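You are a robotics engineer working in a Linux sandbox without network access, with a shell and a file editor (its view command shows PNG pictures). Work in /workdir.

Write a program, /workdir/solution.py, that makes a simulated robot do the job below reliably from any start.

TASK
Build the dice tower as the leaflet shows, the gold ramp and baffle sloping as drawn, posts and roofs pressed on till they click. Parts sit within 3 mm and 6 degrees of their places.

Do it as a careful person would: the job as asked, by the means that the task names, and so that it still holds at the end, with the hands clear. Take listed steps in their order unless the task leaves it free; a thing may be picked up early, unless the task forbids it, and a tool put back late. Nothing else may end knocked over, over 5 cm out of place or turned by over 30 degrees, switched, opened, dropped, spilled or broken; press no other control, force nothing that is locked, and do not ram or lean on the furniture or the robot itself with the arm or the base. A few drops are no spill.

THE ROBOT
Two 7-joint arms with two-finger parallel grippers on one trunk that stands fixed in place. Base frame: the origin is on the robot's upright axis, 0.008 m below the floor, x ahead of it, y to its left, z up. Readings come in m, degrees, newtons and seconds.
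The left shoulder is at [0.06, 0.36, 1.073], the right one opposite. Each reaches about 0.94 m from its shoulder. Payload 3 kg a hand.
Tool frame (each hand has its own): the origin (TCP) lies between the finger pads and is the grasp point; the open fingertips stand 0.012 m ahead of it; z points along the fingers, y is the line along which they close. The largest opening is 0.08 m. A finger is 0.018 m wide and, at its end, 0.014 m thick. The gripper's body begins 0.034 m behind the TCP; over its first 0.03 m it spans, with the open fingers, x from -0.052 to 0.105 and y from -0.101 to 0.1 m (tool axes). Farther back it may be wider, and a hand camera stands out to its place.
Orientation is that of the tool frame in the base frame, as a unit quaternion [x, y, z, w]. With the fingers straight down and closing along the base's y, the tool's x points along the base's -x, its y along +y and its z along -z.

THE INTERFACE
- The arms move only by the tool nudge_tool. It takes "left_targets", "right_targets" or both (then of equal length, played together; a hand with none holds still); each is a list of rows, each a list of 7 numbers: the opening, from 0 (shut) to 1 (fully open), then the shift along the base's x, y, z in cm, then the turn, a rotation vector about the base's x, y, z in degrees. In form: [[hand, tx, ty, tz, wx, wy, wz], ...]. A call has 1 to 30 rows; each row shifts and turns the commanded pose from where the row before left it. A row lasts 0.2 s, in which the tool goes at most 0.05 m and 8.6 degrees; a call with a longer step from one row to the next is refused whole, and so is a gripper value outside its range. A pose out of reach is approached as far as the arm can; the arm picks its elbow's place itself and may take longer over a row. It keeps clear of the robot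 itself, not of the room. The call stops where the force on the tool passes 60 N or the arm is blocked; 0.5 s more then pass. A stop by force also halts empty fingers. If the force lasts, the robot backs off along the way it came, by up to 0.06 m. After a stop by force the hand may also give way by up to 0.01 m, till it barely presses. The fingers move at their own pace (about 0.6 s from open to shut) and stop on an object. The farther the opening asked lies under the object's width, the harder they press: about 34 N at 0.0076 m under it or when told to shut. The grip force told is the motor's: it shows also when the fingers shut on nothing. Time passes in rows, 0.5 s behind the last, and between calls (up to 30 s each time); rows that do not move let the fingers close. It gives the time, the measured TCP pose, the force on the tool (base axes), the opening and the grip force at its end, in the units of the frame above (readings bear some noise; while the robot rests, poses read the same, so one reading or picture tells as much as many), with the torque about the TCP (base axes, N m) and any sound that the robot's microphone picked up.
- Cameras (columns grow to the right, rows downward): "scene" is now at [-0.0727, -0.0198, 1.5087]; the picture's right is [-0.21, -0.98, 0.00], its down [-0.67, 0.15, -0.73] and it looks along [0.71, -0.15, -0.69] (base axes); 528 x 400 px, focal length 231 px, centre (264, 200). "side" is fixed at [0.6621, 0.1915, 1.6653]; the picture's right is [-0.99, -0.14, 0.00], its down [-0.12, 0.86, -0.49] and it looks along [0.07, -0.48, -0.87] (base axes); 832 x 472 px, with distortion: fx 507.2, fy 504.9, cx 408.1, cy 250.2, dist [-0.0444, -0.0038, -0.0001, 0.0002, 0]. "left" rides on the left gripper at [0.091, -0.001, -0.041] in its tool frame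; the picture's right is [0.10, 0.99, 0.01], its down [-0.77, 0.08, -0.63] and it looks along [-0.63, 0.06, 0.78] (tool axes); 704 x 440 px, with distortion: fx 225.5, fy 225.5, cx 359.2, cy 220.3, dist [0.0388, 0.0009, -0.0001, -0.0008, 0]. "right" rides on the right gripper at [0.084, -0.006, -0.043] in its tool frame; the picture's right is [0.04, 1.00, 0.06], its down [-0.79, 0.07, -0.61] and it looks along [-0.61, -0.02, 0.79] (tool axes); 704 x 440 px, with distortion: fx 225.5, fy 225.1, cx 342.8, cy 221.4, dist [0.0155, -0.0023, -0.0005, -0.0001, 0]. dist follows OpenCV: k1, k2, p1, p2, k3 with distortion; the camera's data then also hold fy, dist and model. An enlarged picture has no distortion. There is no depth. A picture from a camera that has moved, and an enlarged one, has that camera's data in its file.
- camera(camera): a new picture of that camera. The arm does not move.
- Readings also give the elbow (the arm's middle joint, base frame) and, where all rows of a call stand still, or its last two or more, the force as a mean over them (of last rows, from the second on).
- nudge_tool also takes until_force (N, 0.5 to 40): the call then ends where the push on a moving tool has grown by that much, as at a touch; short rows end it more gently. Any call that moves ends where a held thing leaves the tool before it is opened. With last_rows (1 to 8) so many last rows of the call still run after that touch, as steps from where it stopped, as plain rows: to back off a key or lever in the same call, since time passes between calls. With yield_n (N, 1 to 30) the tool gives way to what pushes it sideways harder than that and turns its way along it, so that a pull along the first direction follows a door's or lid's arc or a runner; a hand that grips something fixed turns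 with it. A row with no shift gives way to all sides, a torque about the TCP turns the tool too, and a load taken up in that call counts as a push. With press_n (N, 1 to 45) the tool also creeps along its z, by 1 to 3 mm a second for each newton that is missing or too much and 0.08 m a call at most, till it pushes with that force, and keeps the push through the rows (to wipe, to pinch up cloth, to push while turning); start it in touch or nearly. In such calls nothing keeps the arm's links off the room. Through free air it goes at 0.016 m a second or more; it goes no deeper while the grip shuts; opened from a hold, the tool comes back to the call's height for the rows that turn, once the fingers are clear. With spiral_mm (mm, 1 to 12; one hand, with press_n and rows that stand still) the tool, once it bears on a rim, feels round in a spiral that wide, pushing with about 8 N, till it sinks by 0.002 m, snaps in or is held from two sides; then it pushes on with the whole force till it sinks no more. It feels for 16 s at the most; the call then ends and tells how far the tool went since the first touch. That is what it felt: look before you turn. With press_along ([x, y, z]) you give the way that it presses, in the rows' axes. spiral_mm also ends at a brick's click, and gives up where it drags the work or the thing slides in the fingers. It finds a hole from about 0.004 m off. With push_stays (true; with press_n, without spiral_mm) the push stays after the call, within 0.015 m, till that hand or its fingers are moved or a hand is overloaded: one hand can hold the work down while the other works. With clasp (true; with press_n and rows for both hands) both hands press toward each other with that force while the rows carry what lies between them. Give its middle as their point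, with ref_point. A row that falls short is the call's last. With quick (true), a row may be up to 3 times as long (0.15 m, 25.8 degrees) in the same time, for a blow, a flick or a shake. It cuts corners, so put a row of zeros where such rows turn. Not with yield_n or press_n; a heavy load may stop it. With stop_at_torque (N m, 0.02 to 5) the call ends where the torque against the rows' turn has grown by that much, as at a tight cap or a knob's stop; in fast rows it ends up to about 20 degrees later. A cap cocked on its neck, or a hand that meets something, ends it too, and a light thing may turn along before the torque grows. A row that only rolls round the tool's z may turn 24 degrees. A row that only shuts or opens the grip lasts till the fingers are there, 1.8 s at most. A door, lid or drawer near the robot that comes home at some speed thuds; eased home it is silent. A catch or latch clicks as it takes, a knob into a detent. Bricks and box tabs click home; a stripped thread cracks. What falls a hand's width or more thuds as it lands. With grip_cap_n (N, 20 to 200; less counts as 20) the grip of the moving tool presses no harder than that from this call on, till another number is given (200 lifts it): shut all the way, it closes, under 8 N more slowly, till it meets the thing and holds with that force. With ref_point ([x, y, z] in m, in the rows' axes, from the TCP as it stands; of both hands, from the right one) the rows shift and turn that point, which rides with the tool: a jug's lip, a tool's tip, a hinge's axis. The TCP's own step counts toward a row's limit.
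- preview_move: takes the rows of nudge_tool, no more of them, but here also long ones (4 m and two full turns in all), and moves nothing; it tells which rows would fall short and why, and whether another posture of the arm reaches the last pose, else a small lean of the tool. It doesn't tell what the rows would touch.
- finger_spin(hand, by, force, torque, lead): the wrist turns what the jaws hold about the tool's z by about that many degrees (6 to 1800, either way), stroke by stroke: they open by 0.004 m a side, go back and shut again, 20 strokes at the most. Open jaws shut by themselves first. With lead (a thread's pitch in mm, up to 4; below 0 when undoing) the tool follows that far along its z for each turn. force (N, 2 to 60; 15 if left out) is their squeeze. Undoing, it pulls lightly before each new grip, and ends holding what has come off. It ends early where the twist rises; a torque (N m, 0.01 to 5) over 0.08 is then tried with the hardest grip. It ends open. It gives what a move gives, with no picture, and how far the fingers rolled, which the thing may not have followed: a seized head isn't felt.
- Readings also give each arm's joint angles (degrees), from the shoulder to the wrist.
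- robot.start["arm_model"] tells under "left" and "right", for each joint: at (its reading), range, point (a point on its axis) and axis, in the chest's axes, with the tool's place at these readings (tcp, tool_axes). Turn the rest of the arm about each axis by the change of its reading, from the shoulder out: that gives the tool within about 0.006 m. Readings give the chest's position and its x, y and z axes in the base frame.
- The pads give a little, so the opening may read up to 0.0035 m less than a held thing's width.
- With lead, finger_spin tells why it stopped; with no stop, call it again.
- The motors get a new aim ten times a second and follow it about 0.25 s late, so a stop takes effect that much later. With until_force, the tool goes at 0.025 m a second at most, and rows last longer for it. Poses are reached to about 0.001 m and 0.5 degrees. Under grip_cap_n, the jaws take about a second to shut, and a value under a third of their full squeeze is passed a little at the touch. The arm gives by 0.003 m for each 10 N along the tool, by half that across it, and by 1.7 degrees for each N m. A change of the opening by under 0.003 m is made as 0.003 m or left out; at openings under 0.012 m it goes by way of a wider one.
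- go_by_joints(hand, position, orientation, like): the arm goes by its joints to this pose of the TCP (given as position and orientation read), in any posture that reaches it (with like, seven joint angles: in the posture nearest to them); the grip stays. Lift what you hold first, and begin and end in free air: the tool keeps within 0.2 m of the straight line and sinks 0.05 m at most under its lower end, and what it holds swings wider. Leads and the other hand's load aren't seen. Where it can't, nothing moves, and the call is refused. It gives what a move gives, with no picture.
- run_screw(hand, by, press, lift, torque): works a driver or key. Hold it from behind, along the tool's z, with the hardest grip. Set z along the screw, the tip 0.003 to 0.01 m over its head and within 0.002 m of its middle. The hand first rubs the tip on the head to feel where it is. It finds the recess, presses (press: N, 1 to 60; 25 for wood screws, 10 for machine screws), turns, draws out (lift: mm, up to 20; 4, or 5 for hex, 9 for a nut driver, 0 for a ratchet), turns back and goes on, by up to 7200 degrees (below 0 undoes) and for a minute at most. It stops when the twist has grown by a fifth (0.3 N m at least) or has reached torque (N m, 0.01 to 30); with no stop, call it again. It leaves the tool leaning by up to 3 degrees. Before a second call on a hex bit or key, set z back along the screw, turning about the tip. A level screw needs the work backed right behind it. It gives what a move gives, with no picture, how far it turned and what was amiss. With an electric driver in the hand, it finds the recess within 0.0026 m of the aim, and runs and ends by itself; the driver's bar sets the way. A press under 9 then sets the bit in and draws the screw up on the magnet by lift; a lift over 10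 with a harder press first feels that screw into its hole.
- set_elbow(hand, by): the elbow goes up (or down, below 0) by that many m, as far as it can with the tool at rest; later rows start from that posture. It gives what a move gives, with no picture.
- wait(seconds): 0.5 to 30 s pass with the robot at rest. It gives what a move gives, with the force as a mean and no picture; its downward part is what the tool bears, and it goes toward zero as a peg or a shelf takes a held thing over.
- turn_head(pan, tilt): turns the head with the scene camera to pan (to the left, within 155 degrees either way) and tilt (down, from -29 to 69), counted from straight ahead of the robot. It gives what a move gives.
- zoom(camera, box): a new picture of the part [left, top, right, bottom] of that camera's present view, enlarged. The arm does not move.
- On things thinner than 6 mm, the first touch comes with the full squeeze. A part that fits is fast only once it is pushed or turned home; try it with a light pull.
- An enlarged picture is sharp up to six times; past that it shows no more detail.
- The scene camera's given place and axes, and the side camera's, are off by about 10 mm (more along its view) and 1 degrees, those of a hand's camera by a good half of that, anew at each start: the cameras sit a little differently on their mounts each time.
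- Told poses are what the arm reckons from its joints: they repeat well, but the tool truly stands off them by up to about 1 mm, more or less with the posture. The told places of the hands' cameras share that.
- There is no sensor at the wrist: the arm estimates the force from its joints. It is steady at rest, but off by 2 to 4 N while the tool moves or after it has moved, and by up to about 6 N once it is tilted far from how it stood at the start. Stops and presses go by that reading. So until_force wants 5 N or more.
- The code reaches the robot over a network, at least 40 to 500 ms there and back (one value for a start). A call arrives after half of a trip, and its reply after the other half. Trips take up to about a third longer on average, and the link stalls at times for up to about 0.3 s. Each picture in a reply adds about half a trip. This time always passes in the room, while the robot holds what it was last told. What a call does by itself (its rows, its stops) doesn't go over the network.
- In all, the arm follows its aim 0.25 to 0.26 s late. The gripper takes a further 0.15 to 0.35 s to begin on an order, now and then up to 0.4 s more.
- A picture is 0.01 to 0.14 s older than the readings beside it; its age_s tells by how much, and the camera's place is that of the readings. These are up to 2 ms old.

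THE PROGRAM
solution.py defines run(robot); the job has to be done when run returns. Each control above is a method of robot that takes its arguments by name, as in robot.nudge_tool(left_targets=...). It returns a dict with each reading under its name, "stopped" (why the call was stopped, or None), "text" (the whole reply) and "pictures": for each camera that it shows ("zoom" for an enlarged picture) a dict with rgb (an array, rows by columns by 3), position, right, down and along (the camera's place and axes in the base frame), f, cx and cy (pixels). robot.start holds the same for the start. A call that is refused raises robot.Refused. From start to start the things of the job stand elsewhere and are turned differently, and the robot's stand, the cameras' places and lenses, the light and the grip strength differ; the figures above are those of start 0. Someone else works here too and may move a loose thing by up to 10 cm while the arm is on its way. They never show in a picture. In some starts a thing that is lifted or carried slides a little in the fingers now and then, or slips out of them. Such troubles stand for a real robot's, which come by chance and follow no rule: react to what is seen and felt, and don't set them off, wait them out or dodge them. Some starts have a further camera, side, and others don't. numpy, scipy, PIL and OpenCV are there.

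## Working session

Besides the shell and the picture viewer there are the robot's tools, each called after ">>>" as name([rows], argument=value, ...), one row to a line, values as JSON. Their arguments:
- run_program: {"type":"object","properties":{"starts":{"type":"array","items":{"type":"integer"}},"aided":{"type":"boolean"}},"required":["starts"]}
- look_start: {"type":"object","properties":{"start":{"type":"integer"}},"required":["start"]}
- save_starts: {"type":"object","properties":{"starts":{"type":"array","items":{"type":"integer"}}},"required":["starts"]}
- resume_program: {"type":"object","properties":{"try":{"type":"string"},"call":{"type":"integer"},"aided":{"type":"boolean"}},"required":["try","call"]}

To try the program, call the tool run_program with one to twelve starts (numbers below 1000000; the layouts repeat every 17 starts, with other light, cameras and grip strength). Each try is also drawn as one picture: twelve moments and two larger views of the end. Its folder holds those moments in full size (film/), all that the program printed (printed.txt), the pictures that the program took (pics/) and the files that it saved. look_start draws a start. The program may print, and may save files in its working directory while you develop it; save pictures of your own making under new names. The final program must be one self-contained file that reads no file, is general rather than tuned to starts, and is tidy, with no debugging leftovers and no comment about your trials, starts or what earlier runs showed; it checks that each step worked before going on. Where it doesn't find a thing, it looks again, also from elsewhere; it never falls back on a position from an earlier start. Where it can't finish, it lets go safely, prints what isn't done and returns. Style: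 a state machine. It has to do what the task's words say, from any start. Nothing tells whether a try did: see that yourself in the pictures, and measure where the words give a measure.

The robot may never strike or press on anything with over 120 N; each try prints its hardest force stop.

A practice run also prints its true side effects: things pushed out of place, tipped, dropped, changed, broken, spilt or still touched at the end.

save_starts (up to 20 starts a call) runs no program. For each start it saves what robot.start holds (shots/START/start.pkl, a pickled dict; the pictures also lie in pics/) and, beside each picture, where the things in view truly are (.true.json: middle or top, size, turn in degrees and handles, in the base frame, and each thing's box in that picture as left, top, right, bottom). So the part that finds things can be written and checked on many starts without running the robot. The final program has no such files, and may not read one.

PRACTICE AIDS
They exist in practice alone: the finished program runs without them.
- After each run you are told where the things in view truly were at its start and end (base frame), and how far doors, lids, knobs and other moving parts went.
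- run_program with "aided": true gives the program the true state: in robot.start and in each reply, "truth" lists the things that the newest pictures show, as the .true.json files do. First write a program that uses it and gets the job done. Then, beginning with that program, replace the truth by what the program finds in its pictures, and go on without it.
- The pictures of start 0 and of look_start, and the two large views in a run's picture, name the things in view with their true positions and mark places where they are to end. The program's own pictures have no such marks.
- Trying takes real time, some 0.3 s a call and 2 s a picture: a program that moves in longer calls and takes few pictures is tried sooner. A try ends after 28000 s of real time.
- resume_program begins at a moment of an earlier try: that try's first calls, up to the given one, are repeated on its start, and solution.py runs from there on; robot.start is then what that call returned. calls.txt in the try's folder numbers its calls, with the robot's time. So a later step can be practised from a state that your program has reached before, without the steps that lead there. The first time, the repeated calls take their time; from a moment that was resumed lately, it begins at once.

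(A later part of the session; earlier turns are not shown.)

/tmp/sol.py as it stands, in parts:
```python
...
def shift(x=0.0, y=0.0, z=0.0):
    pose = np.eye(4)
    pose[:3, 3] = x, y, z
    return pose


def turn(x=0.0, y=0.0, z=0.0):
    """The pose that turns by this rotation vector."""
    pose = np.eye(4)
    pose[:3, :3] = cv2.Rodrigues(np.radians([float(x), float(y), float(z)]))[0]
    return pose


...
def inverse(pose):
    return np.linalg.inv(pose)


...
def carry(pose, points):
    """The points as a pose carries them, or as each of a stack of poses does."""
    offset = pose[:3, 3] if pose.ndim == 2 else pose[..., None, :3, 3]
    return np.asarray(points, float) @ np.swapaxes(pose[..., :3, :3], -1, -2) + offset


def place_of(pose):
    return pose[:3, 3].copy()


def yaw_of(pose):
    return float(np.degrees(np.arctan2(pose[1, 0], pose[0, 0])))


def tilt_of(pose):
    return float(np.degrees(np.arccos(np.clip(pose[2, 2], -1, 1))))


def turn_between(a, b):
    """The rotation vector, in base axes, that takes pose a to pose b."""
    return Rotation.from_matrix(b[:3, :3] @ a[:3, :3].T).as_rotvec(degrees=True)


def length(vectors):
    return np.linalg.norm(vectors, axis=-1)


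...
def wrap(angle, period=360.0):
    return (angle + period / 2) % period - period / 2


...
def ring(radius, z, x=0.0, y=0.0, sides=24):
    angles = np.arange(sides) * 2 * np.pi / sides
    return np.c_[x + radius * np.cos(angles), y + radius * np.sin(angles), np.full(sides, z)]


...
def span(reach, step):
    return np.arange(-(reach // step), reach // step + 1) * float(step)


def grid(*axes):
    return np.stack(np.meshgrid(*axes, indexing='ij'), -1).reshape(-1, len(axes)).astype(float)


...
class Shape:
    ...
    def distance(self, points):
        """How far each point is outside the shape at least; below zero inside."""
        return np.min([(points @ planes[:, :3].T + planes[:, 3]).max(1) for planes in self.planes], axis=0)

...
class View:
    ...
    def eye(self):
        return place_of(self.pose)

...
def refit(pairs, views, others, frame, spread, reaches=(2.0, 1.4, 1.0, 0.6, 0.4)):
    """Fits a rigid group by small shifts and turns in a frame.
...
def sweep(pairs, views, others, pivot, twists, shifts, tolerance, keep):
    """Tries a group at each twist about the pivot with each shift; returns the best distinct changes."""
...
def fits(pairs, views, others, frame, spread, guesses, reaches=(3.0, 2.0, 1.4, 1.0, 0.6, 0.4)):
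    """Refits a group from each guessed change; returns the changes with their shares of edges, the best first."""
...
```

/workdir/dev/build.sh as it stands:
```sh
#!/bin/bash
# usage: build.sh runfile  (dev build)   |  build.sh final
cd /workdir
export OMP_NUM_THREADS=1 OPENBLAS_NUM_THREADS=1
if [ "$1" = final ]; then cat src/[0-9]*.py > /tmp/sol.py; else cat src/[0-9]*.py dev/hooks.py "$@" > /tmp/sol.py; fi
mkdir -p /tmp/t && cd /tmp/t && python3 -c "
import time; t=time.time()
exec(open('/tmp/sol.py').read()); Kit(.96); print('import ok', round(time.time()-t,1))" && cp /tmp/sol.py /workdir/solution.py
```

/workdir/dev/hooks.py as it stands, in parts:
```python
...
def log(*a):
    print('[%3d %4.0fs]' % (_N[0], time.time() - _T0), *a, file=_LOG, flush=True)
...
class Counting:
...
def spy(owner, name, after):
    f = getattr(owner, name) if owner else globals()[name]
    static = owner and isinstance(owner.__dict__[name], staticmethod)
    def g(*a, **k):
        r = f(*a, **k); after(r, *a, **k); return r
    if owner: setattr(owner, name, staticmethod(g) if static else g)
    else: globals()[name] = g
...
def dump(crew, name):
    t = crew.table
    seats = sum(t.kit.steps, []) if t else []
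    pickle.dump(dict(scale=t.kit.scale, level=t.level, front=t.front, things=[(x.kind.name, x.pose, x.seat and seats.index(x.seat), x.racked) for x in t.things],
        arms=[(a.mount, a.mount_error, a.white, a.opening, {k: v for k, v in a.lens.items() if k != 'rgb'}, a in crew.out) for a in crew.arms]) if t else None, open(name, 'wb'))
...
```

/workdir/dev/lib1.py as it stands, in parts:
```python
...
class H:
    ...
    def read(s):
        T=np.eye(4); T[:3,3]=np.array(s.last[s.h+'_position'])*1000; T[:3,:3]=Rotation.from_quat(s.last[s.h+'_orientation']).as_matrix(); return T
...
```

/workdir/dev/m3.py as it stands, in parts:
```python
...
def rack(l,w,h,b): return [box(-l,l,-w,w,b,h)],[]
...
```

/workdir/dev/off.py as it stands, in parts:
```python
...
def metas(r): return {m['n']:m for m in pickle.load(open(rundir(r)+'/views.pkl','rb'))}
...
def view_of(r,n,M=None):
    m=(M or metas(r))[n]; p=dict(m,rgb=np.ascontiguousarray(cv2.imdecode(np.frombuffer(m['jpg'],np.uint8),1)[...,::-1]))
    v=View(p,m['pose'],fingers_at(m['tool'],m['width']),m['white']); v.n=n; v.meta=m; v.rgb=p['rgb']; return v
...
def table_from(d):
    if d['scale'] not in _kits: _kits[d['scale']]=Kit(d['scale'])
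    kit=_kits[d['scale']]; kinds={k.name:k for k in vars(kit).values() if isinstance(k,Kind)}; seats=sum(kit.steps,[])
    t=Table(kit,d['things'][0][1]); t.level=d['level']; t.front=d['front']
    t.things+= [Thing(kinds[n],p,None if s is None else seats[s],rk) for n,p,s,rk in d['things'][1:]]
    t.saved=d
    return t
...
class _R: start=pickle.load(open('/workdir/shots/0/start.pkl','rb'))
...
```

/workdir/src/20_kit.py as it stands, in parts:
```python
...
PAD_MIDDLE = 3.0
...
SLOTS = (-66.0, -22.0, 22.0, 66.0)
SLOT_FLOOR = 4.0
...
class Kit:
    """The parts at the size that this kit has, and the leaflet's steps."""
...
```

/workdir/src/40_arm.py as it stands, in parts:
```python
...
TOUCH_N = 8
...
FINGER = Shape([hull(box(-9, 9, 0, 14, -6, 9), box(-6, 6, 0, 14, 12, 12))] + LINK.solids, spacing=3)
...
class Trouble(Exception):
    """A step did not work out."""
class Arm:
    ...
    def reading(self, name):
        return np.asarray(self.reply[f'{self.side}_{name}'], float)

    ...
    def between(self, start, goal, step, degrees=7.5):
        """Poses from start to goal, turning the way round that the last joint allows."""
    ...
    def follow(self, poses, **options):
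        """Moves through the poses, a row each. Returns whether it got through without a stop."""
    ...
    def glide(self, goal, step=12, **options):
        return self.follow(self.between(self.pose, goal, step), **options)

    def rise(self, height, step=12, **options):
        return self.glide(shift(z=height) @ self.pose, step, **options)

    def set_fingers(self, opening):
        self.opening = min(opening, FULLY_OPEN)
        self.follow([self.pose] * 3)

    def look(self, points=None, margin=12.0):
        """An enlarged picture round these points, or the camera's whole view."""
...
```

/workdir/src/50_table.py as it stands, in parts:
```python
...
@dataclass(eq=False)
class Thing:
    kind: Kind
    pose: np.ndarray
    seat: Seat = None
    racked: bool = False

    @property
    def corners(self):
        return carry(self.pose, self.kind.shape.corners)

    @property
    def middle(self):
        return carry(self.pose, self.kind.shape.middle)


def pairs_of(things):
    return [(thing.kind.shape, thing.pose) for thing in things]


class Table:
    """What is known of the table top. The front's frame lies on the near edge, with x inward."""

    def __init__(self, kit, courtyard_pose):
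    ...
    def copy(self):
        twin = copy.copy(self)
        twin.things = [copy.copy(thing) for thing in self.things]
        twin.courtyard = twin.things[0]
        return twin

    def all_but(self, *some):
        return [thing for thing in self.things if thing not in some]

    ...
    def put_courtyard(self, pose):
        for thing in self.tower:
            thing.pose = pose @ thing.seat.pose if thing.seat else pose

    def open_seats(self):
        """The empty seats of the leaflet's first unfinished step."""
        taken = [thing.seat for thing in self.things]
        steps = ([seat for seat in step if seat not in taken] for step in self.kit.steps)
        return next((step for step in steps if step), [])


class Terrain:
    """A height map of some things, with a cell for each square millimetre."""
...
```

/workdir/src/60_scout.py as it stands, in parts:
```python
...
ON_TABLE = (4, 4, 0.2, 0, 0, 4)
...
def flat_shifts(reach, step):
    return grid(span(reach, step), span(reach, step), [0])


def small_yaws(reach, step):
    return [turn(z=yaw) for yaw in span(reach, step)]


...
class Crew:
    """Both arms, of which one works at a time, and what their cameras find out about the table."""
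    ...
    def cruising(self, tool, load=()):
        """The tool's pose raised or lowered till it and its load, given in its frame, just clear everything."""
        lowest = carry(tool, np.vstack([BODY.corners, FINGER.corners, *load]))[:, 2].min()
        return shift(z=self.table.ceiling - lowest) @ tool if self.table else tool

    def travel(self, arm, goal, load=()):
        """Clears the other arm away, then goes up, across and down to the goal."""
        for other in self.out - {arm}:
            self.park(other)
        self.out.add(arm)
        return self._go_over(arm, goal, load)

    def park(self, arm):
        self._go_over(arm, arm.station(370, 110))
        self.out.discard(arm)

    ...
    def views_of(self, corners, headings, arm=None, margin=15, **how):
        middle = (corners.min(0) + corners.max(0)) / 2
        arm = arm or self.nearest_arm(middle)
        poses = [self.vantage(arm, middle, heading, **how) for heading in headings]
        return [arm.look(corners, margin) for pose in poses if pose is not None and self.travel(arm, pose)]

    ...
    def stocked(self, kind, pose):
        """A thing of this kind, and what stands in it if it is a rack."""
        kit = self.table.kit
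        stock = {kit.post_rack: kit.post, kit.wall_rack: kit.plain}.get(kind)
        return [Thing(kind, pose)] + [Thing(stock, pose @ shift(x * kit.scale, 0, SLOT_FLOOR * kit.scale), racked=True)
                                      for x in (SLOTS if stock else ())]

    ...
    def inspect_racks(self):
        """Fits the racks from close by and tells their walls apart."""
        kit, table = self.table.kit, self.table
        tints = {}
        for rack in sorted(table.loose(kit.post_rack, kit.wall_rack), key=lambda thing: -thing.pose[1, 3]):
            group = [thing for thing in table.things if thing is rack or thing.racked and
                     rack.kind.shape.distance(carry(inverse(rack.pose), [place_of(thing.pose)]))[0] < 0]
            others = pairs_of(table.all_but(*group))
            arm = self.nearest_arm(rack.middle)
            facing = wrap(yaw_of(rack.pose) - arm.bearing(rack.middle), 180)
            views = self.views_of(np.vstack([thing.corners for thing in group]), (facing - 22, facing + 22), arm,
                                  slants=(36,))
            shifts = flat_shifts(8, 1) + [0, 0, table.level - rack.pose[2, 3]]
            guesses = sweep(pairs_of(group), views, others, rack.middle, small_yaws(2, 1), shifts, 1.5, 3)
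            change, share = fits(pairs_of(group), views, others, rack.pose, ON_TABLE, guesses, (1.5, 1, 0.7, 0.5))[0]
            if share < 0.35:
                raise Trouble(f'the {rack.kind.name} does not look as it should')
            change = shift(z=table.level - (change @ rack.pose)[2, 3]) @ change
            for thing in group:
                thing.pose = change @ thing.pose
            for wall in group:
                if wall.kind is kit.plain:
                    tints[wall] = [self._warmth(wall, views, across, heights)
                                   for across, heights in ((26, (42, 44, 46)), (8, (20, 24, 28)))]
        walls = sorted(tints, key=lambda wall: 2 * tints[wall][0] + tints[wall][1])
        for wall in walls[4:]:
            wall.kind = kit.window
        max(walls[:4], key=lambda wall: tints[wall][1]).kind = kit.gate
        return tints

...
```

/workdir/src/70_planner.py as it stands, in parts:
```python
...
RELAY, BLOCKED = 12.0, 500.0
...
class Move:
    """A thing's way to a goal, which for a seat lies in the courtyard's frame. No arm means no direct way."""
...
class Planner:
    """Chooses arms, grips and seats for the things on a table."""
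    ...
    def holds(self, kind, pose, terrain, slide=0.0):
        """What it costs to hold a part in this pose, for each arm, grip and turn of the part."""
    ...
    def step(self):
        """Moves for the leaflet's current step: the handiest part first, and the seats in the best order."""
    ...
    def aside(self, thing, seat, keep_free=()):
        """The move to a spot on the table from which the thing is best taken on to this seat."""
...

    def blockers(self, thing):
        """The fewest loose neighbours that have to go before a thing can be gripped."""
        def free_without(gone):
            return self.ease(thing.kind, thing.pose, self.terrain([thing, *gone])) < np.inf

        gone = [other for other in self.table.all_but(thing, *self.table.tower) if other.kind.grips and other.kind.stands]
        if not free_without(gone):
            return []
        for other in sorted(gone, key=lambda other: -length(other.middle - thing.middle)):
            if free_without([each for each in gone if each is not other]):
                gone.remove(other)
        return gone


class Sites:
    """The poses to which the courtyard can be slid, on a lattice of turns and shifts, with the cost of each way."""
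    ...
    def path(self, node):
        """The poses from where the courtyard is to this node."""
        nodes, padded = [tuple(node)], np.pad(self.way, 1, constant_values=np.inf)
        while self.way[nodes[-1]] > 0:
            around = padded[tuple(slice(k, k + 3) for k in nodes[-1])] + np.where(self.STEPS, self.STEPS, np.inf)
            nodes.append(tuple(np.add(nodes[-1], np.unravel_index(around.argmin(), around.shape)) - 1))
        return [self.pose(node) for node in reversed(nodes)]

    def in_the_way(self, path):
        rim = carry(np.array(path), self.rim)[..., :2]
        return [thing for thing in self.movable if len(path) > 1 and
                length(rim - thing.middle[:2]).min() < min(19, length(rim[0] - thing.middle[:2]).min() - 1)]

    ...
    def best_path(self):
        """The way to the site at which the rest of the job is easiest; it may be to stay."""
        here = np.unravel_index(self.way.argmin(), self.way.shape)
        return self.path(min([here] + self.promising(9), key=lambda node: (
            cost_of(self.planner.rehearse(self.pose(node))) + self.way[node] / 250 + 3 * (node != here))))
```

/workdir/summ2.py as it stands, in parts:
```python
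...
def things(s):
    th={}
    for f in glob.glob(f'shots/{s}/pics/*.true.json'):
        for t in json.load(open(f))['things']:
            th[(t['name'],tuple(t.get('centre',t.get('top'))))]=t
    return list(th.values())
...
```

```bash
cd /workdir && cat mont.py && python3 mont.py /tmp/sites.png 3 0.9 /tmp/site0[0-9].png /tmp/site1[0-2].png; ls v | head -50; cat dev/tools.py
```

```text
import sys
from PIL import Image, ImageDraw
# usage: mont.py out cols scale files...
out=sys.argv[1]; cols=int(sys.argv[2]); sc=float(sys.argv[3]); fs=sys.argv[4:]
ims=[Image.open(f).convert('RGB') for f in fs]
ims=[i.resize((int(i.width*sc),int(i.height*sc)),Image.LANCZOS) for i in ims]
w=max(i.width for i in ims);h=max(i.height for i in ims)
W=Image.new('RGB',(w*cols,h*((len(ims)+cols-1)//cols)))
for k,i in enumerate(ims):
    d=ImageDraw.Draw(i); t='/'.join(fs[k].split('/')[-3:]).replace('/pics','')
    d.rectangle([0,0,6*len(t)+4,12],fill=(0,0,0)); d.text((2,0),t,fill=(255,255,0))
    W.paste(i,((k%cols)*w,(k//cols)*h))
W.save(out)
a.png
b.png
import json,glob,sys,os,pickle
import numpy as np, cv2
from PIL import Image
def load_src(upto=99):
    g={}
    for f in sorted(glob.glob('/workdir/src/*.py')):
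        if int(os.path.basename(f)[:2])<=upto: exec(compile(open(f).read(),f,'exec'),g)
    return g
def load_pic(path):
    path=path.replace('.png','')
    c=json.load(open(path+'.json'))
    c={k:(np.array(v) if isinstance(v,list) else v) for k,v in c.items()}
    c['rgb']=np.array(Image.open(path+'.png').convert('RGB'))
    return c
def told(c):
    T=np.eye(4); R=np.c_[c['right'],c['down'],c['along']]; u,_,v=np.linalg.svd(R); T[:3,:3]=u@v; T[:3,3]=c['position']*1000
    return T
def proj(c,T,P):
    q=(np.asarray(P,float)-T[:3,3])@T[:3,:3]
    return np.stack([c['cx']-.5+c['f']*q[...,0]/q[...,2],c['cy']-.5+c.get('fy',c['f'])*q[...,1]/q[...,2]],-1)
def rect(c,T,F,x0,x1,y0,y1,k=5,grid=10):
    xs=np.arange(x0,x1,1/k); ys=np.arange(y1,y0,-1/k)
    X,Y=np.meshgrid(xs,ys); P=np.stack([X,Y,0*X],-1)@F[:3,:3].T+F[:3,3]
    uv=proj(c,T,P).astype(np.float32)
    im=cv2.remap(c['rgb'],uv[...,0],uv[...,1],cv2.INTER_CUBIC)
    if grid:
        o=im.copy()
        for x in np.arange(np.ceil(x0/grid)*grid,x1,grid):
            u=int(round((x-x0)*k)); cv2.line(o,(u,0),(u,im.shape[0]),(255,0,0),1); cv2.putText(im,'%g'%x,(u+1,10),0,.35,(200,0,0));cv2.putText(o,'%g'%x,(u+1,10),0,.35,(200,0,0))
        for y in np.arange(np.ceil(y0/grid)*grid,y1,grid):
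            v=int(round((y1-y)*k)); cv2.line(o,(0,v),(im.shape[1],v),(255,0,0),1); cv2.putText(im,'%g'%y,(0,v-1),0,.35,(200,0,0));cv2.putText(o,'%g'%y,(0,v-1),0,.35,(200,0,0))
        im=cv2.addWeighted(im,.7,o,.3,0)
    return im
def tile(ims,cols,path=None):
    h=max(i.shape[0] for i in ims); w=max(i.shape[1] for i in ims)
    W=np.zeros((h*((len(ims)+cols-1)//cols),w*cols,3),np.uint8)
    for k,i in enumerate(ims): W[k//cols*h:k//cols*h+i.shape[0],k%cols*w:k%cols*w+i.shape[1]]=i
    if path: Image.fromarray(W).save(path)
    return W
```

View /tmp/sites.png

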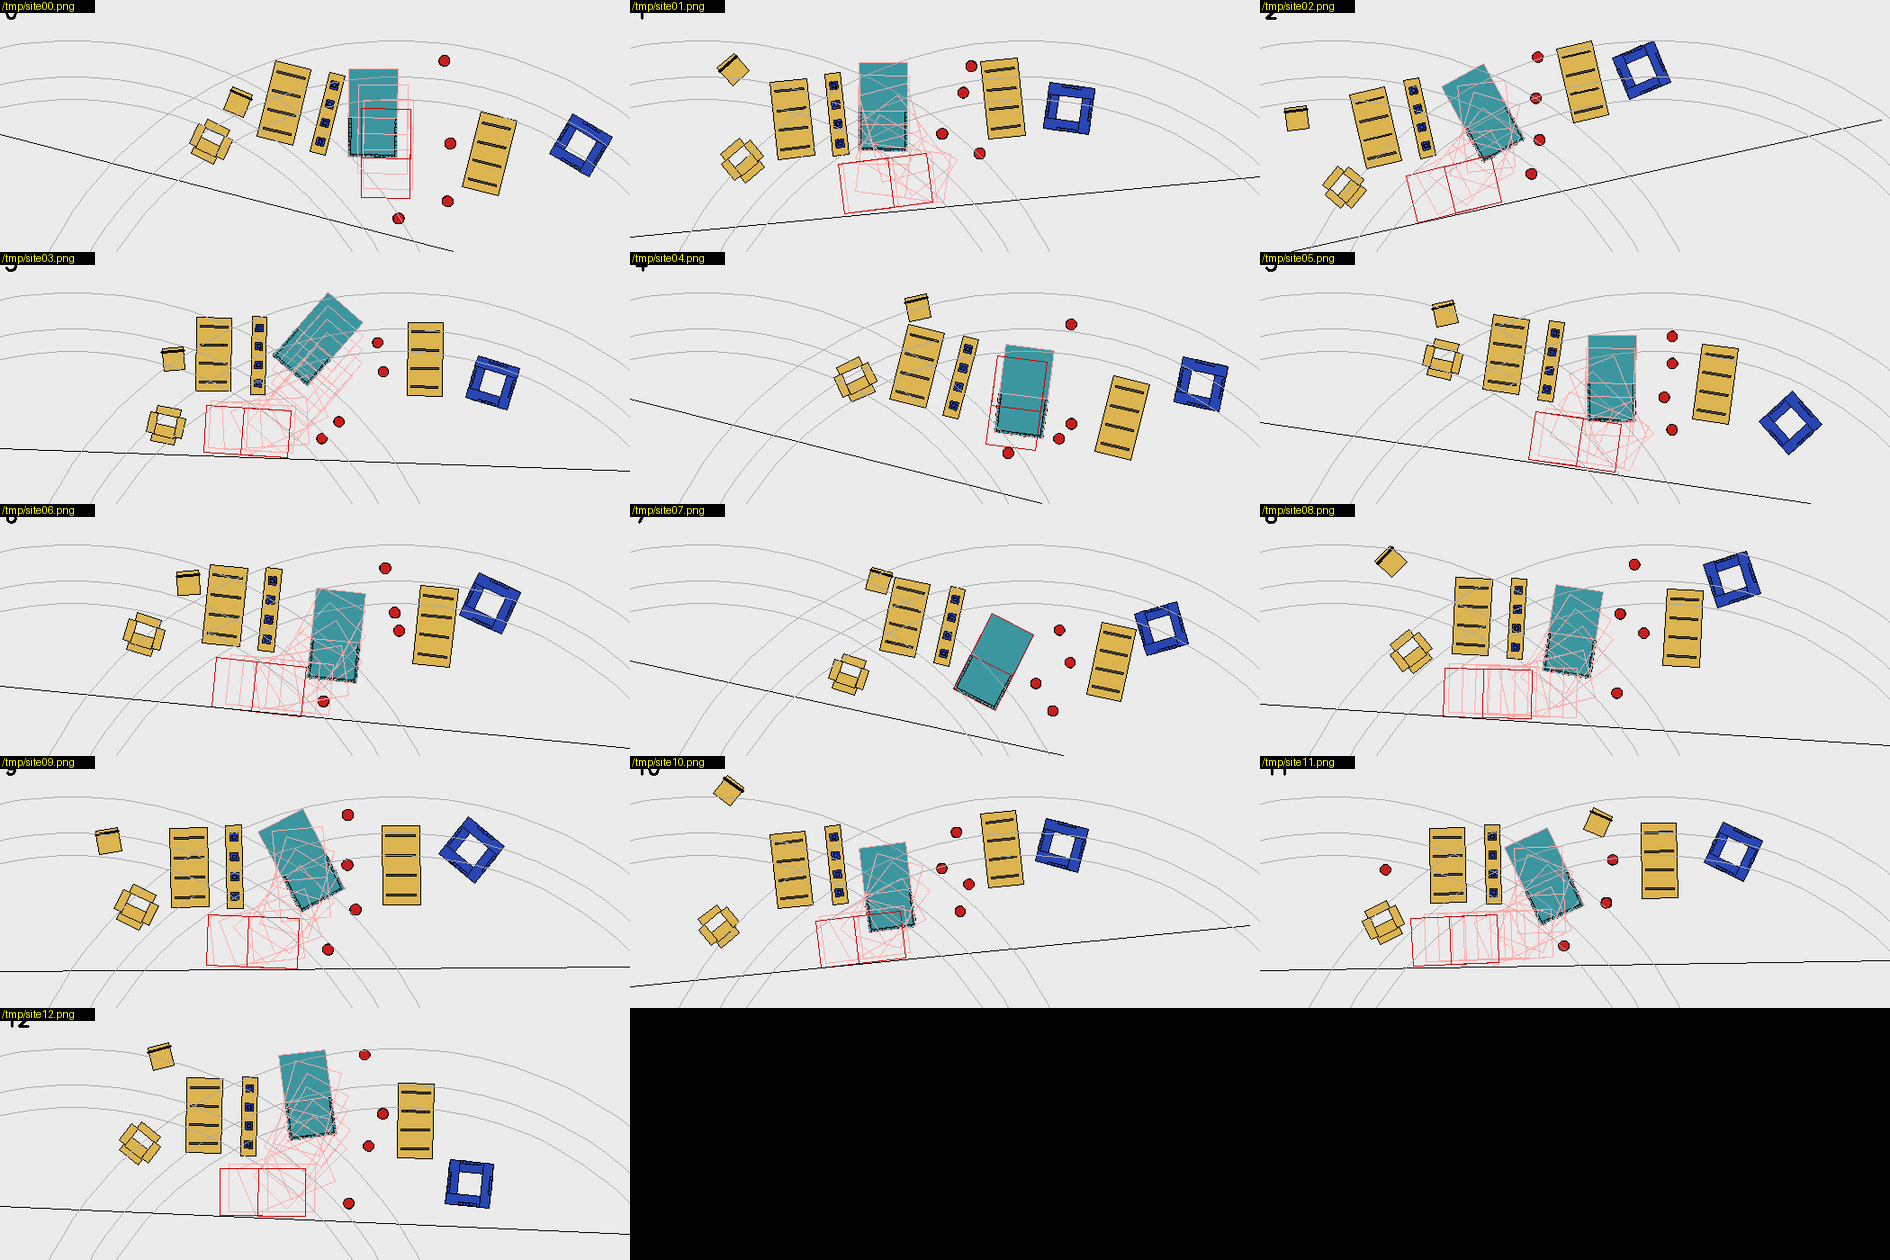

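```bash
cd /workdir && python3 - <<'E'
exec(open('/workdir/dev/off.py').read())
M=metas('013_start0')
print(sorted(M))
m=M[sorted(M)[-3]]
print(m['truth'][:2] if m['truth'] else None)
v=view_of('013_start0',sorted(M)[-3],M); print(v.size,v.focal)
print(_R.start.keys()); print(_R.start['text'][:1500])
E
tail -5 runs/014_start0/calls.txt | cut -c1-300; cat dev/exp_reach.py | head -40; cat summ2.py
```

```text
[4, 6, 8, 9, 13, 15, 17, 18, 20, 21, 23, 25, 27, 29, 31, 32, 33, 34, 35, 36, 37, 38, 40, 41, 42, 43, 44, 46, 47, 48, 51, 53, 55, 58, 60, 62, 65, 67, 69, 72, 73, 75, 77, 79, 81, 83, 85, 87]
[{'name': 'tower courtyard', 'centre': [0.769, -0.309, 0.762], 'size': [0.109, 0.197, 0.029], 'yaw': -90.0, 'tilt': 0, 'foot_top_z': [0.748, 0.777]}, {'name': 'dice ramp', 'centre': [0.793, -0.009, 0.763], 'size': [0.049, 0.053, 0.031], 'yaw': -112.0, 'tilt': 0, 'foot_top_z': [0.747, 0.779]}]
[704 442] 605.8
dict_keys(['stopped', 'text', 'clock', 'left_position', 'left_orientation', 'left_contact_force', 'left_torque', 'left_width', 'left_grasp_force', 'left_joint angles', 'left_elbow', 'right_position', 'right_orientation', 'right_contact_force', 'right_torque', 'right_width', 'right_grasp_force', 'right_joint angles', 'right_elbow', 'chest position', 'chest axes', 'head pan, tilt', 'pictures', 'arm_model'])
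clock: 0.0
left_position: [0.608, 0.0016, 1.0052]
left_orientation: [-0.001, 1.0, 0.0, 0.0]
left_contact_force: [0.0, 0.0, 0.0]
left_torque: [0.0, 0.0, 0.0]
left_width: 0.0801
left_grasp_force: 0.0
left_joint angles: [27.7, 22.0, 6.3, 98.6, -2.7, 59.6, 34.9]
left_elbow: [0.2278, 0.262, 1.3349]
right_position: [0.3929, -0.3459, 1.0862]
right_orientation: [0.0, 1.0, 0.0, 0.001]
right_contact_force: [0.0, 0.0, 0.0]
right_torque: [0.0, 0.0, 0.0]
right_width: 0.0801
right_grasp_force: 0.1
right_joint angles: [2.4, -40.2, 0.0, 153.3, 0.0, 66.8, 2.5]
right_elbow: [-0.0811, -0.366, 1.3681]
chest position: [0.0, 0.0003, 1.0731]
chest axes: [[1.0, 0.0004, 0.0], [-0.0004, 1.0, 0.0], [0.0, 0.0, 1.0]]
head pan, tilt: [-12.2, 43.5]
81 162.7 s zoom
82 166.1 s nudge_tool
83 170.8 s nudge_tool
84 172.5 s nudge_tool
85 173.0 s zoom
def run(robot):
    robot = Counting(robot); crew = Crew(robot); right, arm = crew.arms
    try:
        crew.travel(arm, arm.station(600, 0))
        def pose(r, lean, off, head, z=800): return shift(60 + r, 360, z) @ turn(z=off) @ turn(y=-lean) @ turn(z=head) @ DOWN
        for lean, off, head in [(0, 0, 0), (20, 0, 0), (20, 0, 180), (35, 0, 180), (47, 0, 180), (57, 0, 180), (45, -33, 180), (40, 50, 180)]:
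            rs = np.arange(700, 930, 1.0); st = np.array([arm.posture(pose(r, lean, off, head))[2] for r in rs])
            at = lambda s: pose(np.interp(s, st, rs), lean, off, head)
            arm.glide(shift(z=60) @ at(640), 40)
            for s in (690, 704, 710, 714, 717, 721, 730):
                g = at(s); t0 = arm.reply['clock']; arm.follow(arm.between(arm.pose, g, 10) + [g])
                w, f, sm = arm.posture(arm.pose)
                log(lean, off, head, 'want', s, 'r %.0f' % (g[0, 3] - 60), 'err', (place_of(arm.pose) - place_of(g)).round(1), turn_between(g, arm.pose).round(1), 'model %.1f roll %.0f par %.2f' % (sm, arm.roll(arm.pose, w), f[:3, 0] @ arm.pose[:3, 2]), arm.reading('joint angles').round(), 'dt %.1f' % (arm.reply['clock'] - t0), arm.reading('contact_force').round())
            arm.glide(shift(z=60) @ at(640), 20)
        ramp = [t for t in robot.start['truth'] if 'ramp' in t['name']][0]
        R = shift(*np.array(ramp['centre']) * 1000) @ turn(z=ramp['yaw'] + 90)
        tip = carry(R, [21.5, 0, 15.6])
        arm.set_fingers(0)
        T = shift(*tip) @ turn(z=arm.bearing(tip)) @ turn(y=-25) @ turn(z=180) @ DOWN @ shift(4, 0, -11)
        arm.glide(shift(z=200) @ arm.pose, 40); arm.glide(shift(z=200) @ T, 40); arm.glide(shift(z=15) @ T, 15); arm.look(tip, 60)
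        arm.rise(-20, 2, until_force=8); log('touch', place_of(arm.pose) - place_of(T), arm.reading('contact_force'))
        way = carry(turn(z=-22), [-50, 15, 0])
        arm.follow([arm.pose] * 5 + arm.between(arm.pose, shift(*way) @ arm.pose, 4), press_n=9, press_along=[0, 0, -1])
        log('dragged', way, place_of(arm.pose) - place_of(T), arm.reading('contact_force'))
        arm.rise(40); arm.look(tip, 90)
        log([t for t in _SAVE['truth'] if 'ramp' in t['name']], ramp)
    except Exception as e:
        log(traceback.format_exc()); print(repr(e))
    pickle.dump(_SAVE['views'], open('views.pkl', 'wb'))
import json,pickle,glob,sys,numpy as np
def things(s):
    th={}
    for f in glob.glob(f'shots/{s}/pics/*.true.json'):
        for t in json.load(open(f))['things']:
            th[(t['name'],tuple(t.get('centre',t.get('top'))))]=t
    return list(th.values())
if __name__=='__main__':
  SL=np.array([.06,.36]);SR=np.array([.06,-.36])
  for s in list(range(17))+[17,34,51,68,85,102,18,35,19,36]:
    st=pickle.load(open(f'shots/{s}/start.pkl','rb'))
    T=things(s)
    c=[t for t in T if 'court' in t['name']][0]
    a=np.radians(c['yaw']+90); tw=np.array(c['centre'][:2])+0.044*np.array([np.cos(a),np.sin(a)])
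    d=lambda p:(np.linalg.norm(np.array(p[:2])-SL),np.linalg.norm(np.array(p[:2])-SR))
    f=lambda n:' '.join('%2.0f/%2.0f'%tuple(100*x for x in d(t['centre'])) for t in sorted([t for t in T if n in t['name']],key=lambda t:(t['centre'][1]>c['centre'][1],t['centre'][0])))
    print(s,c['centre'],c['yaw'],c['size'][1],'tower %.2f/%.2f'%d(tw),'| P',f('post'),'| W',f('wall'),'| r',f('ramp'),'| c',f('crown'), st['pictures']['left']['rgb'].shape[:2],st['pictures']['left']['f'],st['pictures']['scene']['f'])
```

```bash
cd /workdir && python3 - <<'E'
import re
def sub(f,a,b):
    s=open(f).read(); assert s.count(a)==1,(f,a,s.count(a)); open(f,'w').write(s.replace(a,b))
sub('src/50_table.py','''class Thing:
    kind: Kind
    pose: np.ndarray
    seat: Seat = None
    racked: bool = False
''','''class Thing:
    kind: Kind
    pose: np.ndarray
    seat: Seat = None
    rack: 'Thing' = None
''')
sub('src/50_table.py','''    @property
    def ceiling(self):''','''    def group(self, thing):
        """What stands together with a thing, the tower or a rack with its stock; the base comes first."""
        base = thing.rack or thing
        return self.tower if thing in self.tower else [base] + [each for each in self.things if each.rack is base]

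    @property
    def ceiling(self):''')
sub('src/50_table.py','''def pairs_of(things):
    return [(thing.kind.shape, thing.pose) for thing in things]
''','''def pairs_of(things):
    return [(thing.kind.shape, thing.pose) for thing in things]


def corners_of(things):
    return np.vstack([thing.corners for thing in things])
''')
sub('src/60_scout.py','''        return [Thing(kind, pose)] + [Thing(stock, pose @ shift(x * kit.scale, 0, SLOT_FLOOR * kit.scale), racked=True)
                                      for x in (SLOTS if stock else ())]''','''        base = Thing(kind, pose)
        return [base] + [Thing(stock, pose @ shift(x * kit.scale, 0, SLOT_FLOOR * kit.scale), rack=base)
                         for x in (SLOTS if stock else ())]''')
sub('src/60_scout.py','''            group = [thing for thing in table.things if thing is rack or thing.racked and
                     rack.kind.shape.distance(carry(inverse(rack.pose), [place_of(thing.pose)]))[0] < 0]
''','''            group = table.group(rack)
''')
sub('src/60_scout.py','''            views = self.views_of(np.vstack([thing.corners for thing in group]), (facing - 22, facing + 22), arm,
                                  slants=(36,))''','''            views = self.views_of(corners_of(group), (facing - 22, facing + 22), arm, slants=(36,))''')
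sub('src/70_planner.py','''    def blockers(self, thing):''','''    def tow(self, path):
        """The move that slides the courtyard farthest along a path with one grip, and how many poses that is."""
        courtyard, tower = self.table.courtyard, self.table.tower
        others = self.terrain(tower)
        costs = np.array([self.holds(courtyard.kind, pose, others)[..., 0] for pose in path])
        costs[0] = self.holds(courtyard.kind, path[0], self.terrain([courtyard]))[..., 0]
        costs = np.maximum.accumulate(costs) + [grip.cost for grip in courtyard.kind.grips]
        costs[:-1] += 30 + np.arange(len(path) - 1, 0, -1)[:, None, None]
        count, a, g = np.unravel_index(costs.argmin(), costs.shape)
        if count == 0:
            return Move(BLOCKED, courtyard), 0
        return Move(costs.min(), courtyard, None, self.arms[a], courtyard.kind.grips[g], path[count]), count

    def blockers(self, thing):''')
E
cat > src/80_handling.py <<'E'


# ---------------------------------------------------------------- handling

IN_HAND = (2, 0.2, 2, 0.2, 3, 0.4)
NEAR_SEAT = (1.5, 1.5, 1, 0.05, 0.05, 0.7)
DOWNWARD = [0, 0, -1]
PADS = shift(z=PAD_MIDDLE)


class Missing(Trouble):
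    """A thing is not where it was thought to be."""

    def __init__(self, thing):
        super().__init__(f'the {thing.kind.name} is not where it was')
        self.thing = thing


class Handling:
    """One arm at work on one thing. Held is the thing's pose in the tool's frame."""

    def __init__(self, crew, arm, thing):
        self.crew, self.table, self.arm, self.thing = crew, crew.table, arm, thing
        self.grip = self.held = None

    def steer(self, goal, point, tolerance):
        """Nudges the hand till a point, given in its frame, is over where the goal has it."""
        for _ in range(10):
            pose = self.arm.pose
            at = carry(pose, point)
            off, twist = carry(goal, point) - at, turn_between(pose, goal)
            if length(off * [1, 1, 0.3]) < tolerance and length(twist) < 2 * tolerance:
                return
            gain = 1.0 if length(off) > 2 else 0.7
            self.arm.glide(shift(*at + gain * off) @ turn(*gain * 0.75 * twist) @ shift(*-at) @ pose, 4)

    def approach(self, tool):
        """Brings the fingertips just over the thing, above this pose in its frame, looking on the way."""
        arm, thing = self.arm, self.thing
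        self.crew.travel(arm, self.crew.cruising(thing.pose @ tool))
        self.crew.sight(arm, thing)
        clear = thing.corners[:, 2].max() - carry(thing.pose @ tool, FINGER.corners)[:, 2].min()
        if not arm.glide(shift(z=clear + 12) @ thing.pose @ tool):
            raise Trouble(f'something is in the way to the {thing.kind.name}')
        self.crew.sight(arm, thing)
        self.steer(shift(z=clear + 4) @ thing.pose @ tool, place_of(PADS), 0.8)

    def grasp(self, grip):
        arm, thing = self.arm, self.thing
        self.grip, arm.opening = grip, grip.opening
        self.approach(grip.pose)
        if not arm.glide(thing.pose @ grip.pose, 3, until_force=TOUCH_N):
            raise Trouble(f'the fingers touch something on the way down to the {thing.kind.name}')
        self.steer(thing.pose @ grip.pose, place_of(PADS), 0.5)
        arm.set_fingers(0)
        astray = inverse(arm.pose) @ thing.pose @ grip.pose
        self.held = (shift(astray[0, 3], 0, astray[2, 3]) @ turn(y=turn_between(np.eye(4), astray)[1])
                     @ inverse(grip.pose))
        self.feel()

    def feel(self):
        """Makes sure that the thing is still between the fingers."""
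        self.thing.pose = self.arm.pose @ self.held
        if not -5 < self.arm.width - self.grip.width < 2.5 or self.arm.width < 1:
            self.held = None
            raise Missing(self.thing)

    def take(self, grip):
        self.grasp(grip)
        self.thing.rack = None
        self.arm.rise(20, 4)
        self.feel()

    def let_go(self):
        self.thing.pose, self.held = self.arm.pose @ self.held, None
        self.arm.set_fingers(self.grip.opening)
        self.arm.rise(12, 4)
        self.arm.rise(max(self.crew.cruising(self.arm.pose)[2, 3] - self.arm.pose[2, 3], 0))

    def tool_for(self, target, height=0.0):
        return shift(z=height) @ target @ inverse(self.held)

    def carry_over(self, target):
        """Carries the thing to above a pose, and sees how it sits in the fingers."""
        arm, thing = self.arm, self.thing
        load = [carry(self.held, thing.kind.shape.corners)]
        self.crew.travel(arm, self.crew.cruising(self.tool_for(target), load), load)
        self.feel()
        views, pairs, pads = [arm.look(thing.corners)], pairs_of([thing]), arm.pose @ PADS
        change, share = refit(pairs, views, (), pads, IN_HAND)
        slips = sweep(pairs, views, (), place_of(pads), [turn(*angle * pads[:3, 1]) for angle in span(15, 1.5)],
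                      grid(span(10, 1), [0], span(10, 1)) @ pads[:3, :3].T, 1.2, 3)
        slip, better = fits(pairs, views, (), pads, IN_HAND, slips, (1.4, 1.0, 0.6, 0.4))[0]
        self.held = inverse(arm.pose) @ (slip if better > share + 0.08 else change) @ thing.pose
        self.feel()

    def aim(self, move):
        """From just above it, sees the seat and the thing in the same pictures. Returns the pose to aim for."""
        arm, thing, tower = self.arm, self.thing, pairs_of(self.table.tower)
        self.feel()
        target = self.table.courtyard.pose @ move.goal
        foot = thing.corners[thing.corners[:, 2] < thing.corners[:, 2].min() + 12]
        views = [arm.look(corners_of([thing, *self.table.tower]), 5), arm.look([foot, foot - [0, 0, 20]], 10)]
        self.held = inverse(arm.pose) @ refit(pairs_of([thing]), views, tower, arm.pose @ PADS, IN_HAND)[0] @ thing.pose
        self.feel()
        return refit(tower, views, pairs_of([thing]), shift(z=move.seat.ledges[0]) @ target, NEAR_SEAT)[0] @ target

    def lowest_hold(self, move):
        """How near its seat the fingers can bring the thing."""
        terrain = Terrain(self.table.all_but(self.thing), self.table.level)
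        rises = terrain.rises(self.arm, self.tool_for(self.table.courtyard.pose @ move.goal), self.grip.opening)
        return max(rises[rises <= move.seat.slide], default=move.seat.slide)

    def insert(self, move):
        """Lowers the thing into its seat; where it lands on a ledge, looks and aims anew."""
        arm, seat = self.arm, move.seat
        self.carry_over(self.table.courtyard.pose @ move.goal)
        self.crew.sight(arm, self.table.courtyard)
        low = self.lowest_hold(move)
        for nudge in np.vstack([np.zeros((3, 3)), ring(0.8, 0, sides=4), ring(1.6, 0, sides=6)]):
            arm.glide(self.tool_for(self.table.courtyard.pose @ move.goal, seat.ledges[0] + 8), 8)
            target = shift(*nudge) @ self.aim(move)
            self.steer(self.tool_for(target, seat.ledges[0] + 2.5), place_of(self.held), 0.25)
            arm.rise(low - seat.ledges[0] - (2.5 if seat.slide else 8), 2, until_force=TOUCH_N)
            self.feel()
            if self.thing.pose[2, 3] - target[2, 3] < max(seat.slide + 2, seat.ledges[-1] / 2 * (not seat.slide)):
                return
        raise Trouble(f'the {self.thing.kind.name} does not go into its seat')

    def press(self):
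        """Presses the thing down, harder each time, till it clicks."""
        arm = self.arm
        for force in (25, 36, 45):
            if not arm.clicked:
                arm.follow([arm.pose] * 8, press_n=force, press_along=DOWNWARD)
        return arm.clicked

    def fit(self, move):
        self.arm.clicked = False
        self.insert(move)
        if move.seat.clicks:
            self.press()
        self.let_go()
        self.thing.seat = move.seat
        self.table.put_courtyard(self.table.courtyard.pose)

    def set_down(self, goal):
        self.carry_over(goal)
        self.arm.glide(self.tool_for(goal, 8), until_force=2 * TOUCH_N)
        self.arm.rise(-14, 2, until_force=TOUCH_N)
        self.let_go()
        self.thing.pose = goal

    def slide(self, grip, path):
        """Slides the courtyard through these poses. Returns whether nothing stopped it."""
        arm = self.arm
        self.grasp(grip)
        tools = [arm.pose] + [self.tool_for(pose, 0.5) for pose in path]
        free = arm.follow(sum((arm.between(a, b, 5, 3) for a, b in zip(tools, tools[1:])), []), until_force=2 * TOUCH_N)
        self.let_go()
        self.table.put_courtyard(shift(*self.thing.pose[:2, 3], path[0][2, 3]) @ turn(z=yaw_of(self.thing.pose)))
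        self.crew.sight(arm, self.thing)
        return free

    def drag(self, tool, way):
        """Draws the thing over the table with the shut fingers' tips."""
        arm, thing = self.arm, self.thing
        arm.opening = 0
        self.approach(inverse(thing.pose) @ tool)
        arm.rise(tool[2, 3] - arm.pose[2, 3] - 8, 2, until_force=TOUCH_N)
        arm.follow([arm.pose] * 5 + arm.between(arm.pose, shift(*way) @ arm.pose, 4), press_n=9, press_along=DOWNWARD)
        thing.pose = shift(*way) @ thing.pose
        arm.glide(self.crew.cruising(arm.pose))
        self.crew.sight(arm, thing)
E
cat >> src/60_scout.py <<'E'

    def sight(self, arm, thing):
        """Looks at a thing and what stands with it, and corrects where they are."""
        group = self.table.group(thing)
        views = [arm.look(corners_of(group))]
        pairs, others, middle = pairs_of(group), pairs_of(self.table.all_but(*group)), group[0].middle
        guesses = [np.eye(4)] + sweep(pairs, views, others, middle, small_yaws(6, 1), flat_shifts(10, 1), 1.5, 2)
        change, share = fits(pairs, views, others, shift(*middle), ON_TABLE, guesses, (2.0, 1.4, 1.0, 0.6, 0.4))[0]
        if share < 0.4:
            raise Missing(thing)
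        for each in group:
            each.pose = change @ each.pose
E
cat > src/90_job.py <<'E'


# ------------------------------------------------------- the state machine

class Job:
    """Each state is a method that does its work and returns the next state."""

    def __init__(self, robot):
        self.crew = Crew(robot)
        self.path, self.move, self.handling = [], None, None

    @property
    def table(self):
        return self.crew.table

    @property
    def planner(self):
        return Planner(self.crew.arms, self.table)

    def survey(self):
        self.crew.survey()
        return self.choose_site

    def choose_site(self):
        """Plans to slide the courtyard to where the arms can bring every part, and clears the way."""
        sites = Sites(self.planner)
        self.path = sites.best_path()
        self.in_the_way = sites.in_the_way(self.path)
        return self.plan

    def slide(self):
        move, count = self.planner.tow(self.path)
        free = count and Handling(self.crew, move.arm, move.thing).slide(move.grip, self.path[1:count + 1])
        self.path = self.path[count:] if free else []
        return self.plan

    def plan(self):
        planner = self.planner
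        if self.in_the_way:
            lane = [Thing(self.table.kit.courtyard, pose) for pose in self.path]
            self.move = planner.aside(self.in_the_way.pop(), None, lane)
            return self.take
        if len(self.path) > 1:
            return self.slide
        if not self.table.open_seats():
            return self.finish
        self.move = move = planner.step()[0]
        thing = move.thing
        ease = planner.ease(thing.kind, thing.pose, planner.terrain([thing]))
        self.pull = ease > 7 and planner.drag(thing)
        if self.pull:
            return self.drag
        if not move.arm:
            blockers = planner.blockers(thing) if ease == np.inf else []
            self.move = planner.aside(blockers[0], None) if blockers else planner.aside(thing, move.seat)
        if not self.move.arm:
            raise Trouble(f'no hand can bring the {thing.kind.name} to its seat')
        return self.take

    def drag(self):
        arm, tool, way = self.pull
        Handling(self.crew, arm, self.move.thing).drag(tool, way)
        return self.plan

    def take(self):
        self.handling = Handling(self.crew, self.move.arm, self.move.thing)
        self.handling.take(self.move.grip)
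        return self.fit if self.move.seat else self.set_down

    def set_down(self):
        self.handling.set_down(self.move.goal)
        return self.plan

    def fit(self):
        self.handling.fit(self.move)
        return self.plan

    def finish(self):
        for arm in self.crew.arms:
            self.crew.park(arm)
        return None
E
python3 - <<'E'
def sub(f,a,b):
    s=open(f).read(); assert s.count(a)==1,(f,a,s.count(a)); open(f,'w').write(s.replace(a,b))
sub('/workdir/dev/hooks.py',"x.seat and seats.index(x.seat), x.racked)","x.seat and seats.index(x.seat), x.rack and t.things.index(x.rack))")
sub('/workdir/dev/off.py',"""None if s is None else seats[s],rk) for n,p,s,rk in d['things'][1:]]
""","""None if s is None else seats[s]) for n,p,s,rk in d['things'][1:]]
    for x,(n,p,s,rk) in zip(t.things,d['things']):
        if rk and rk is not True: x.rack=t.things[rk]
""")
E
cat > dev/sub.py <<'E'
def sub(f,a,b):
    import glob
    f=glob.glob('/workdir/src/%s*'%f)[0] if f[:2].isdigit() else '/workdir/'+f
    s=open(f).read(); assert s.count(a)==1,(f,a,s.count(a)); open(f,'w').write(s.replace(a,b))
E
cat >> dev/hooks.py <<'E'
def six(T): return np.r_[place_of(T), turn_between(np.eye(4), T)].round(2)
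def table_state(crew):
    t = crew.table; seats = sum(t.kit.steps, [])
    return dict(scale=t.kit.scale, level=t.level, front=t.front, things=[(x.kind.name, x.pose, x.seat and seats.index(x.seat), x.rack and t.things.index(x.rack)) for x in t.things])
def restore(crew, d):
    kit = Kit(d['scale']); kinds = {k.name: k for k in vars(kit).values() if isinstance(k, Kind)}; seats = sum(kit.steps, [])
    t = crew.table = Table(kit, d['things'][0][1]); t.level = d['level']; t.front = d['front']
    t.things += [Thing(kinds[n], p, None if s is None else seats[s]) for n, p, s, rk in d['things'][1:]]
    for x, (n, p, s, rk) in zip(t.things, d['things']):
        if rk: x.rack = t.things[rk]
    crew.out = set()
    for a, s in zip(crew.arms, d['arms']):
        a.mount, a.mount_error, a.white, a.opening, lens, out = s; a.lens = dict(lens, rgb=np.zeros((440, 704, 3)))
        if out: crew.out.add(a)
def around(owner, name, before, after):
    f = getattr(owner, name)
    def g(*a, **k):
        b = before(*a, **k)
        try: r = f(*a, **k)
        except Trouble as e: log('  ', name, 'TROUBLE', e, 'shares', _SAVE.get('share')); raise
        after(b, r, *a, **k); return r
    setattr(owner, name, g)
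def vs_truth(thing):
    key = thing.kind.name.split()[-1]
    ts = [t for t in _SAVE.get('truth') or [] if t['name'].split()[-1] == key]
    if not ts: return ''
    t = min(ts, key=lambda t: length(np.array(t['centre']) * 1000 - thing.middle))
    return 'vs truth %s yaw %.1f tilt %s/%.1f' % ((thing.middle - np.array(t['centre']) * 1000).round(1), wrap(yaw_of(thing.pose) - t['yaw'], 90), t['tilt'], tilt_of(thing.pose))
def _note_table(v, arm, *a, **k):
    c = _SAVE.get('crew')
    if c and c.table: _SAVE['views'][-1]['table'] = table_state(c)
spy(Arm, 'look', _note_table)
spy(None, 'refit', lambda r, *a, **k: _SAVE.setdefault('refits', []).append(round(r[1], 2)))
around(Crew, 'sight', lambda c, arm, t, *a: t.pose.copy(), lambda b, r, c, arm, t, *a: log('  sight', t.kind.name, six(inverse(b) @ t.pose)[[0, 1, 2, 5]], _SAVE['share'], vs_truth(t)))
around(Handling, 'grasp', lambda *a: 0, lambda b, r, h, g: log('  grasped width %.1f/%.1f' % (h.arm.width, g.width), six(h.held @ g.pose), h.arm.reading('contact_force')))
around(Handling, 'carry_over', lambda h, *a: _SAVE.update(refits=[]), lambda b, r, h, *a: log('  in hand', six(h.held @ h.grip.pose), _SAVE['refits'], 'w %.1f' % h.arm.width, vs_truth(h.thing)))
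def _aimed(b, r, h, m):
    _SAVE['target'] = r; log('  aim: hand', six(h.held @ h.grip.pose), 'tower', six(inverse(h.table.courtyard.pose @ m.goal) @ r), _SAVE['refits'], vs_truth(h.thing))
around(Handling, 'aim', lambda h, *a: _SAVE.update(refits=[]), _aimed)
around(Handling, 'steer', lambda *a: _N[0], lambda b, r, h, goal, p, tol: tol < 0.4 and log('  steered', _N[0] - b, carry(h.arm.pose, p) - carry(goal, p), turn_between(goal, h.arm.pose)))
def _followed(b, r, arm, poses, **k):
    h = _SAVE['job'].handling
    if k and h and h.held is not None and _SAVE.get('target') is not None:
        log('  ', {a: b for a, b in k.items() if a != 'press_along'}, 'free' if r else 'STOP', 'at', six(inverse(_SAVE['target']) @ arm.pose @ h.held), 'F', arm.reading('contact_force'), 'w %.1f' % arm.width, 'CLICK' if arm.clicked else '')
    elif r and not k and length(place_of(arm.pose) - place_of(poses[-1])) > 5: log('   SHORT', place_of(arm.pose) - place_of(poses[-1]))
around(Arm, 'follow', lambda *a, **k: 0, _followed)
def say(m):
    if not m.arm: return '%s: none %.0f' % (m.thing.kind.name, m.cost)
    return '%s by %s width %.0f lean %+d cost %.1f %s' % (m.thing.kind.name, m.arm.side, m.grip.width, round(np.degrees(np.arcsin(-m.grip.pose[2, 0]))), m.cost, place_of(m.seat.pose).round() if m.seat else 'aside')
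E
cat > dev/run_job.py <<'E'
def run(robot):
    robot = Counting(robot); state = None
    if 'RESUME' in globals():
        import base64
        d = pickle.loads(base64.b64decode(RESUME)); robot.start = {**d['start'], **{k: v for k, v in robot.start.items() if k != 'pictures'}}
        for p in robot.start['pictures'].values(): p['rgb'] = np.zeros((440, 704, 3))
    job = _SAVE['job'] = Job(robot); crew = _SAVE['crew'] = job.crew; state = job.survey
    if 'RESUME' in globals():
        restore(crew, d); _N[0] = d['n']; state = getattr(job, d['state']); job.in_the_way = []
    states = {}
    try:
        while state:
            name = state.__name__
            if name in ('plan', 'choose_site'):
                dump(crew, 'table.pkl'); d = pickle.load(open('table.pkl', 'rb'))
                d.update(n=_N[0], state=name, start={**{k: v for k, v in robot.start.items() if k != 'truth'}, 'pictures': {s: {k: v for k, v in p.items() if k != 'rgb'} for s, p in robot.start['pictures'].items()}}); states[_N[0]] = d
                _SAVE['target'] = None
                if len(crew.table.tower) > globals().get('PARTS', 99): break
            if name != 'plan': log(name.upper(), say(job.move) if name == 'take' else '')
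            state = state()
    except Exception as e:
        log(traceback.format_exc()); print(repr(e))
    print('parts', crew.table and len(crew.table.tower) - 1, 'calls', _N[0], 'secs', round(time.time() - _T0))
    pickle.dump(states, open('states.pkl', 'wb')); pickle.dump(_SAVE['views'], open('views.pkl', 'wb'))
E
cat > dev/resume.sh <<'E'
#!/bin/bash
# usage: resume.sh run call [parts]
cd /workdir
python3 -c "
import pickle,base64
d=pickle.load(open('runs/$1/states.pkl','rb'))[$2]
open('/tmp/resume.py','w').write('RESUME=%r\nPARTS=${3:-99}\n'%base64.b64encode(pickle.dumps(d)))" && dev/build.sh /tmp/resume.py dev/run_job.py
E
chmod +x dev/resume.sh; dev/build.sh dev/run_job.py
```

```text
import ok 1.1
```

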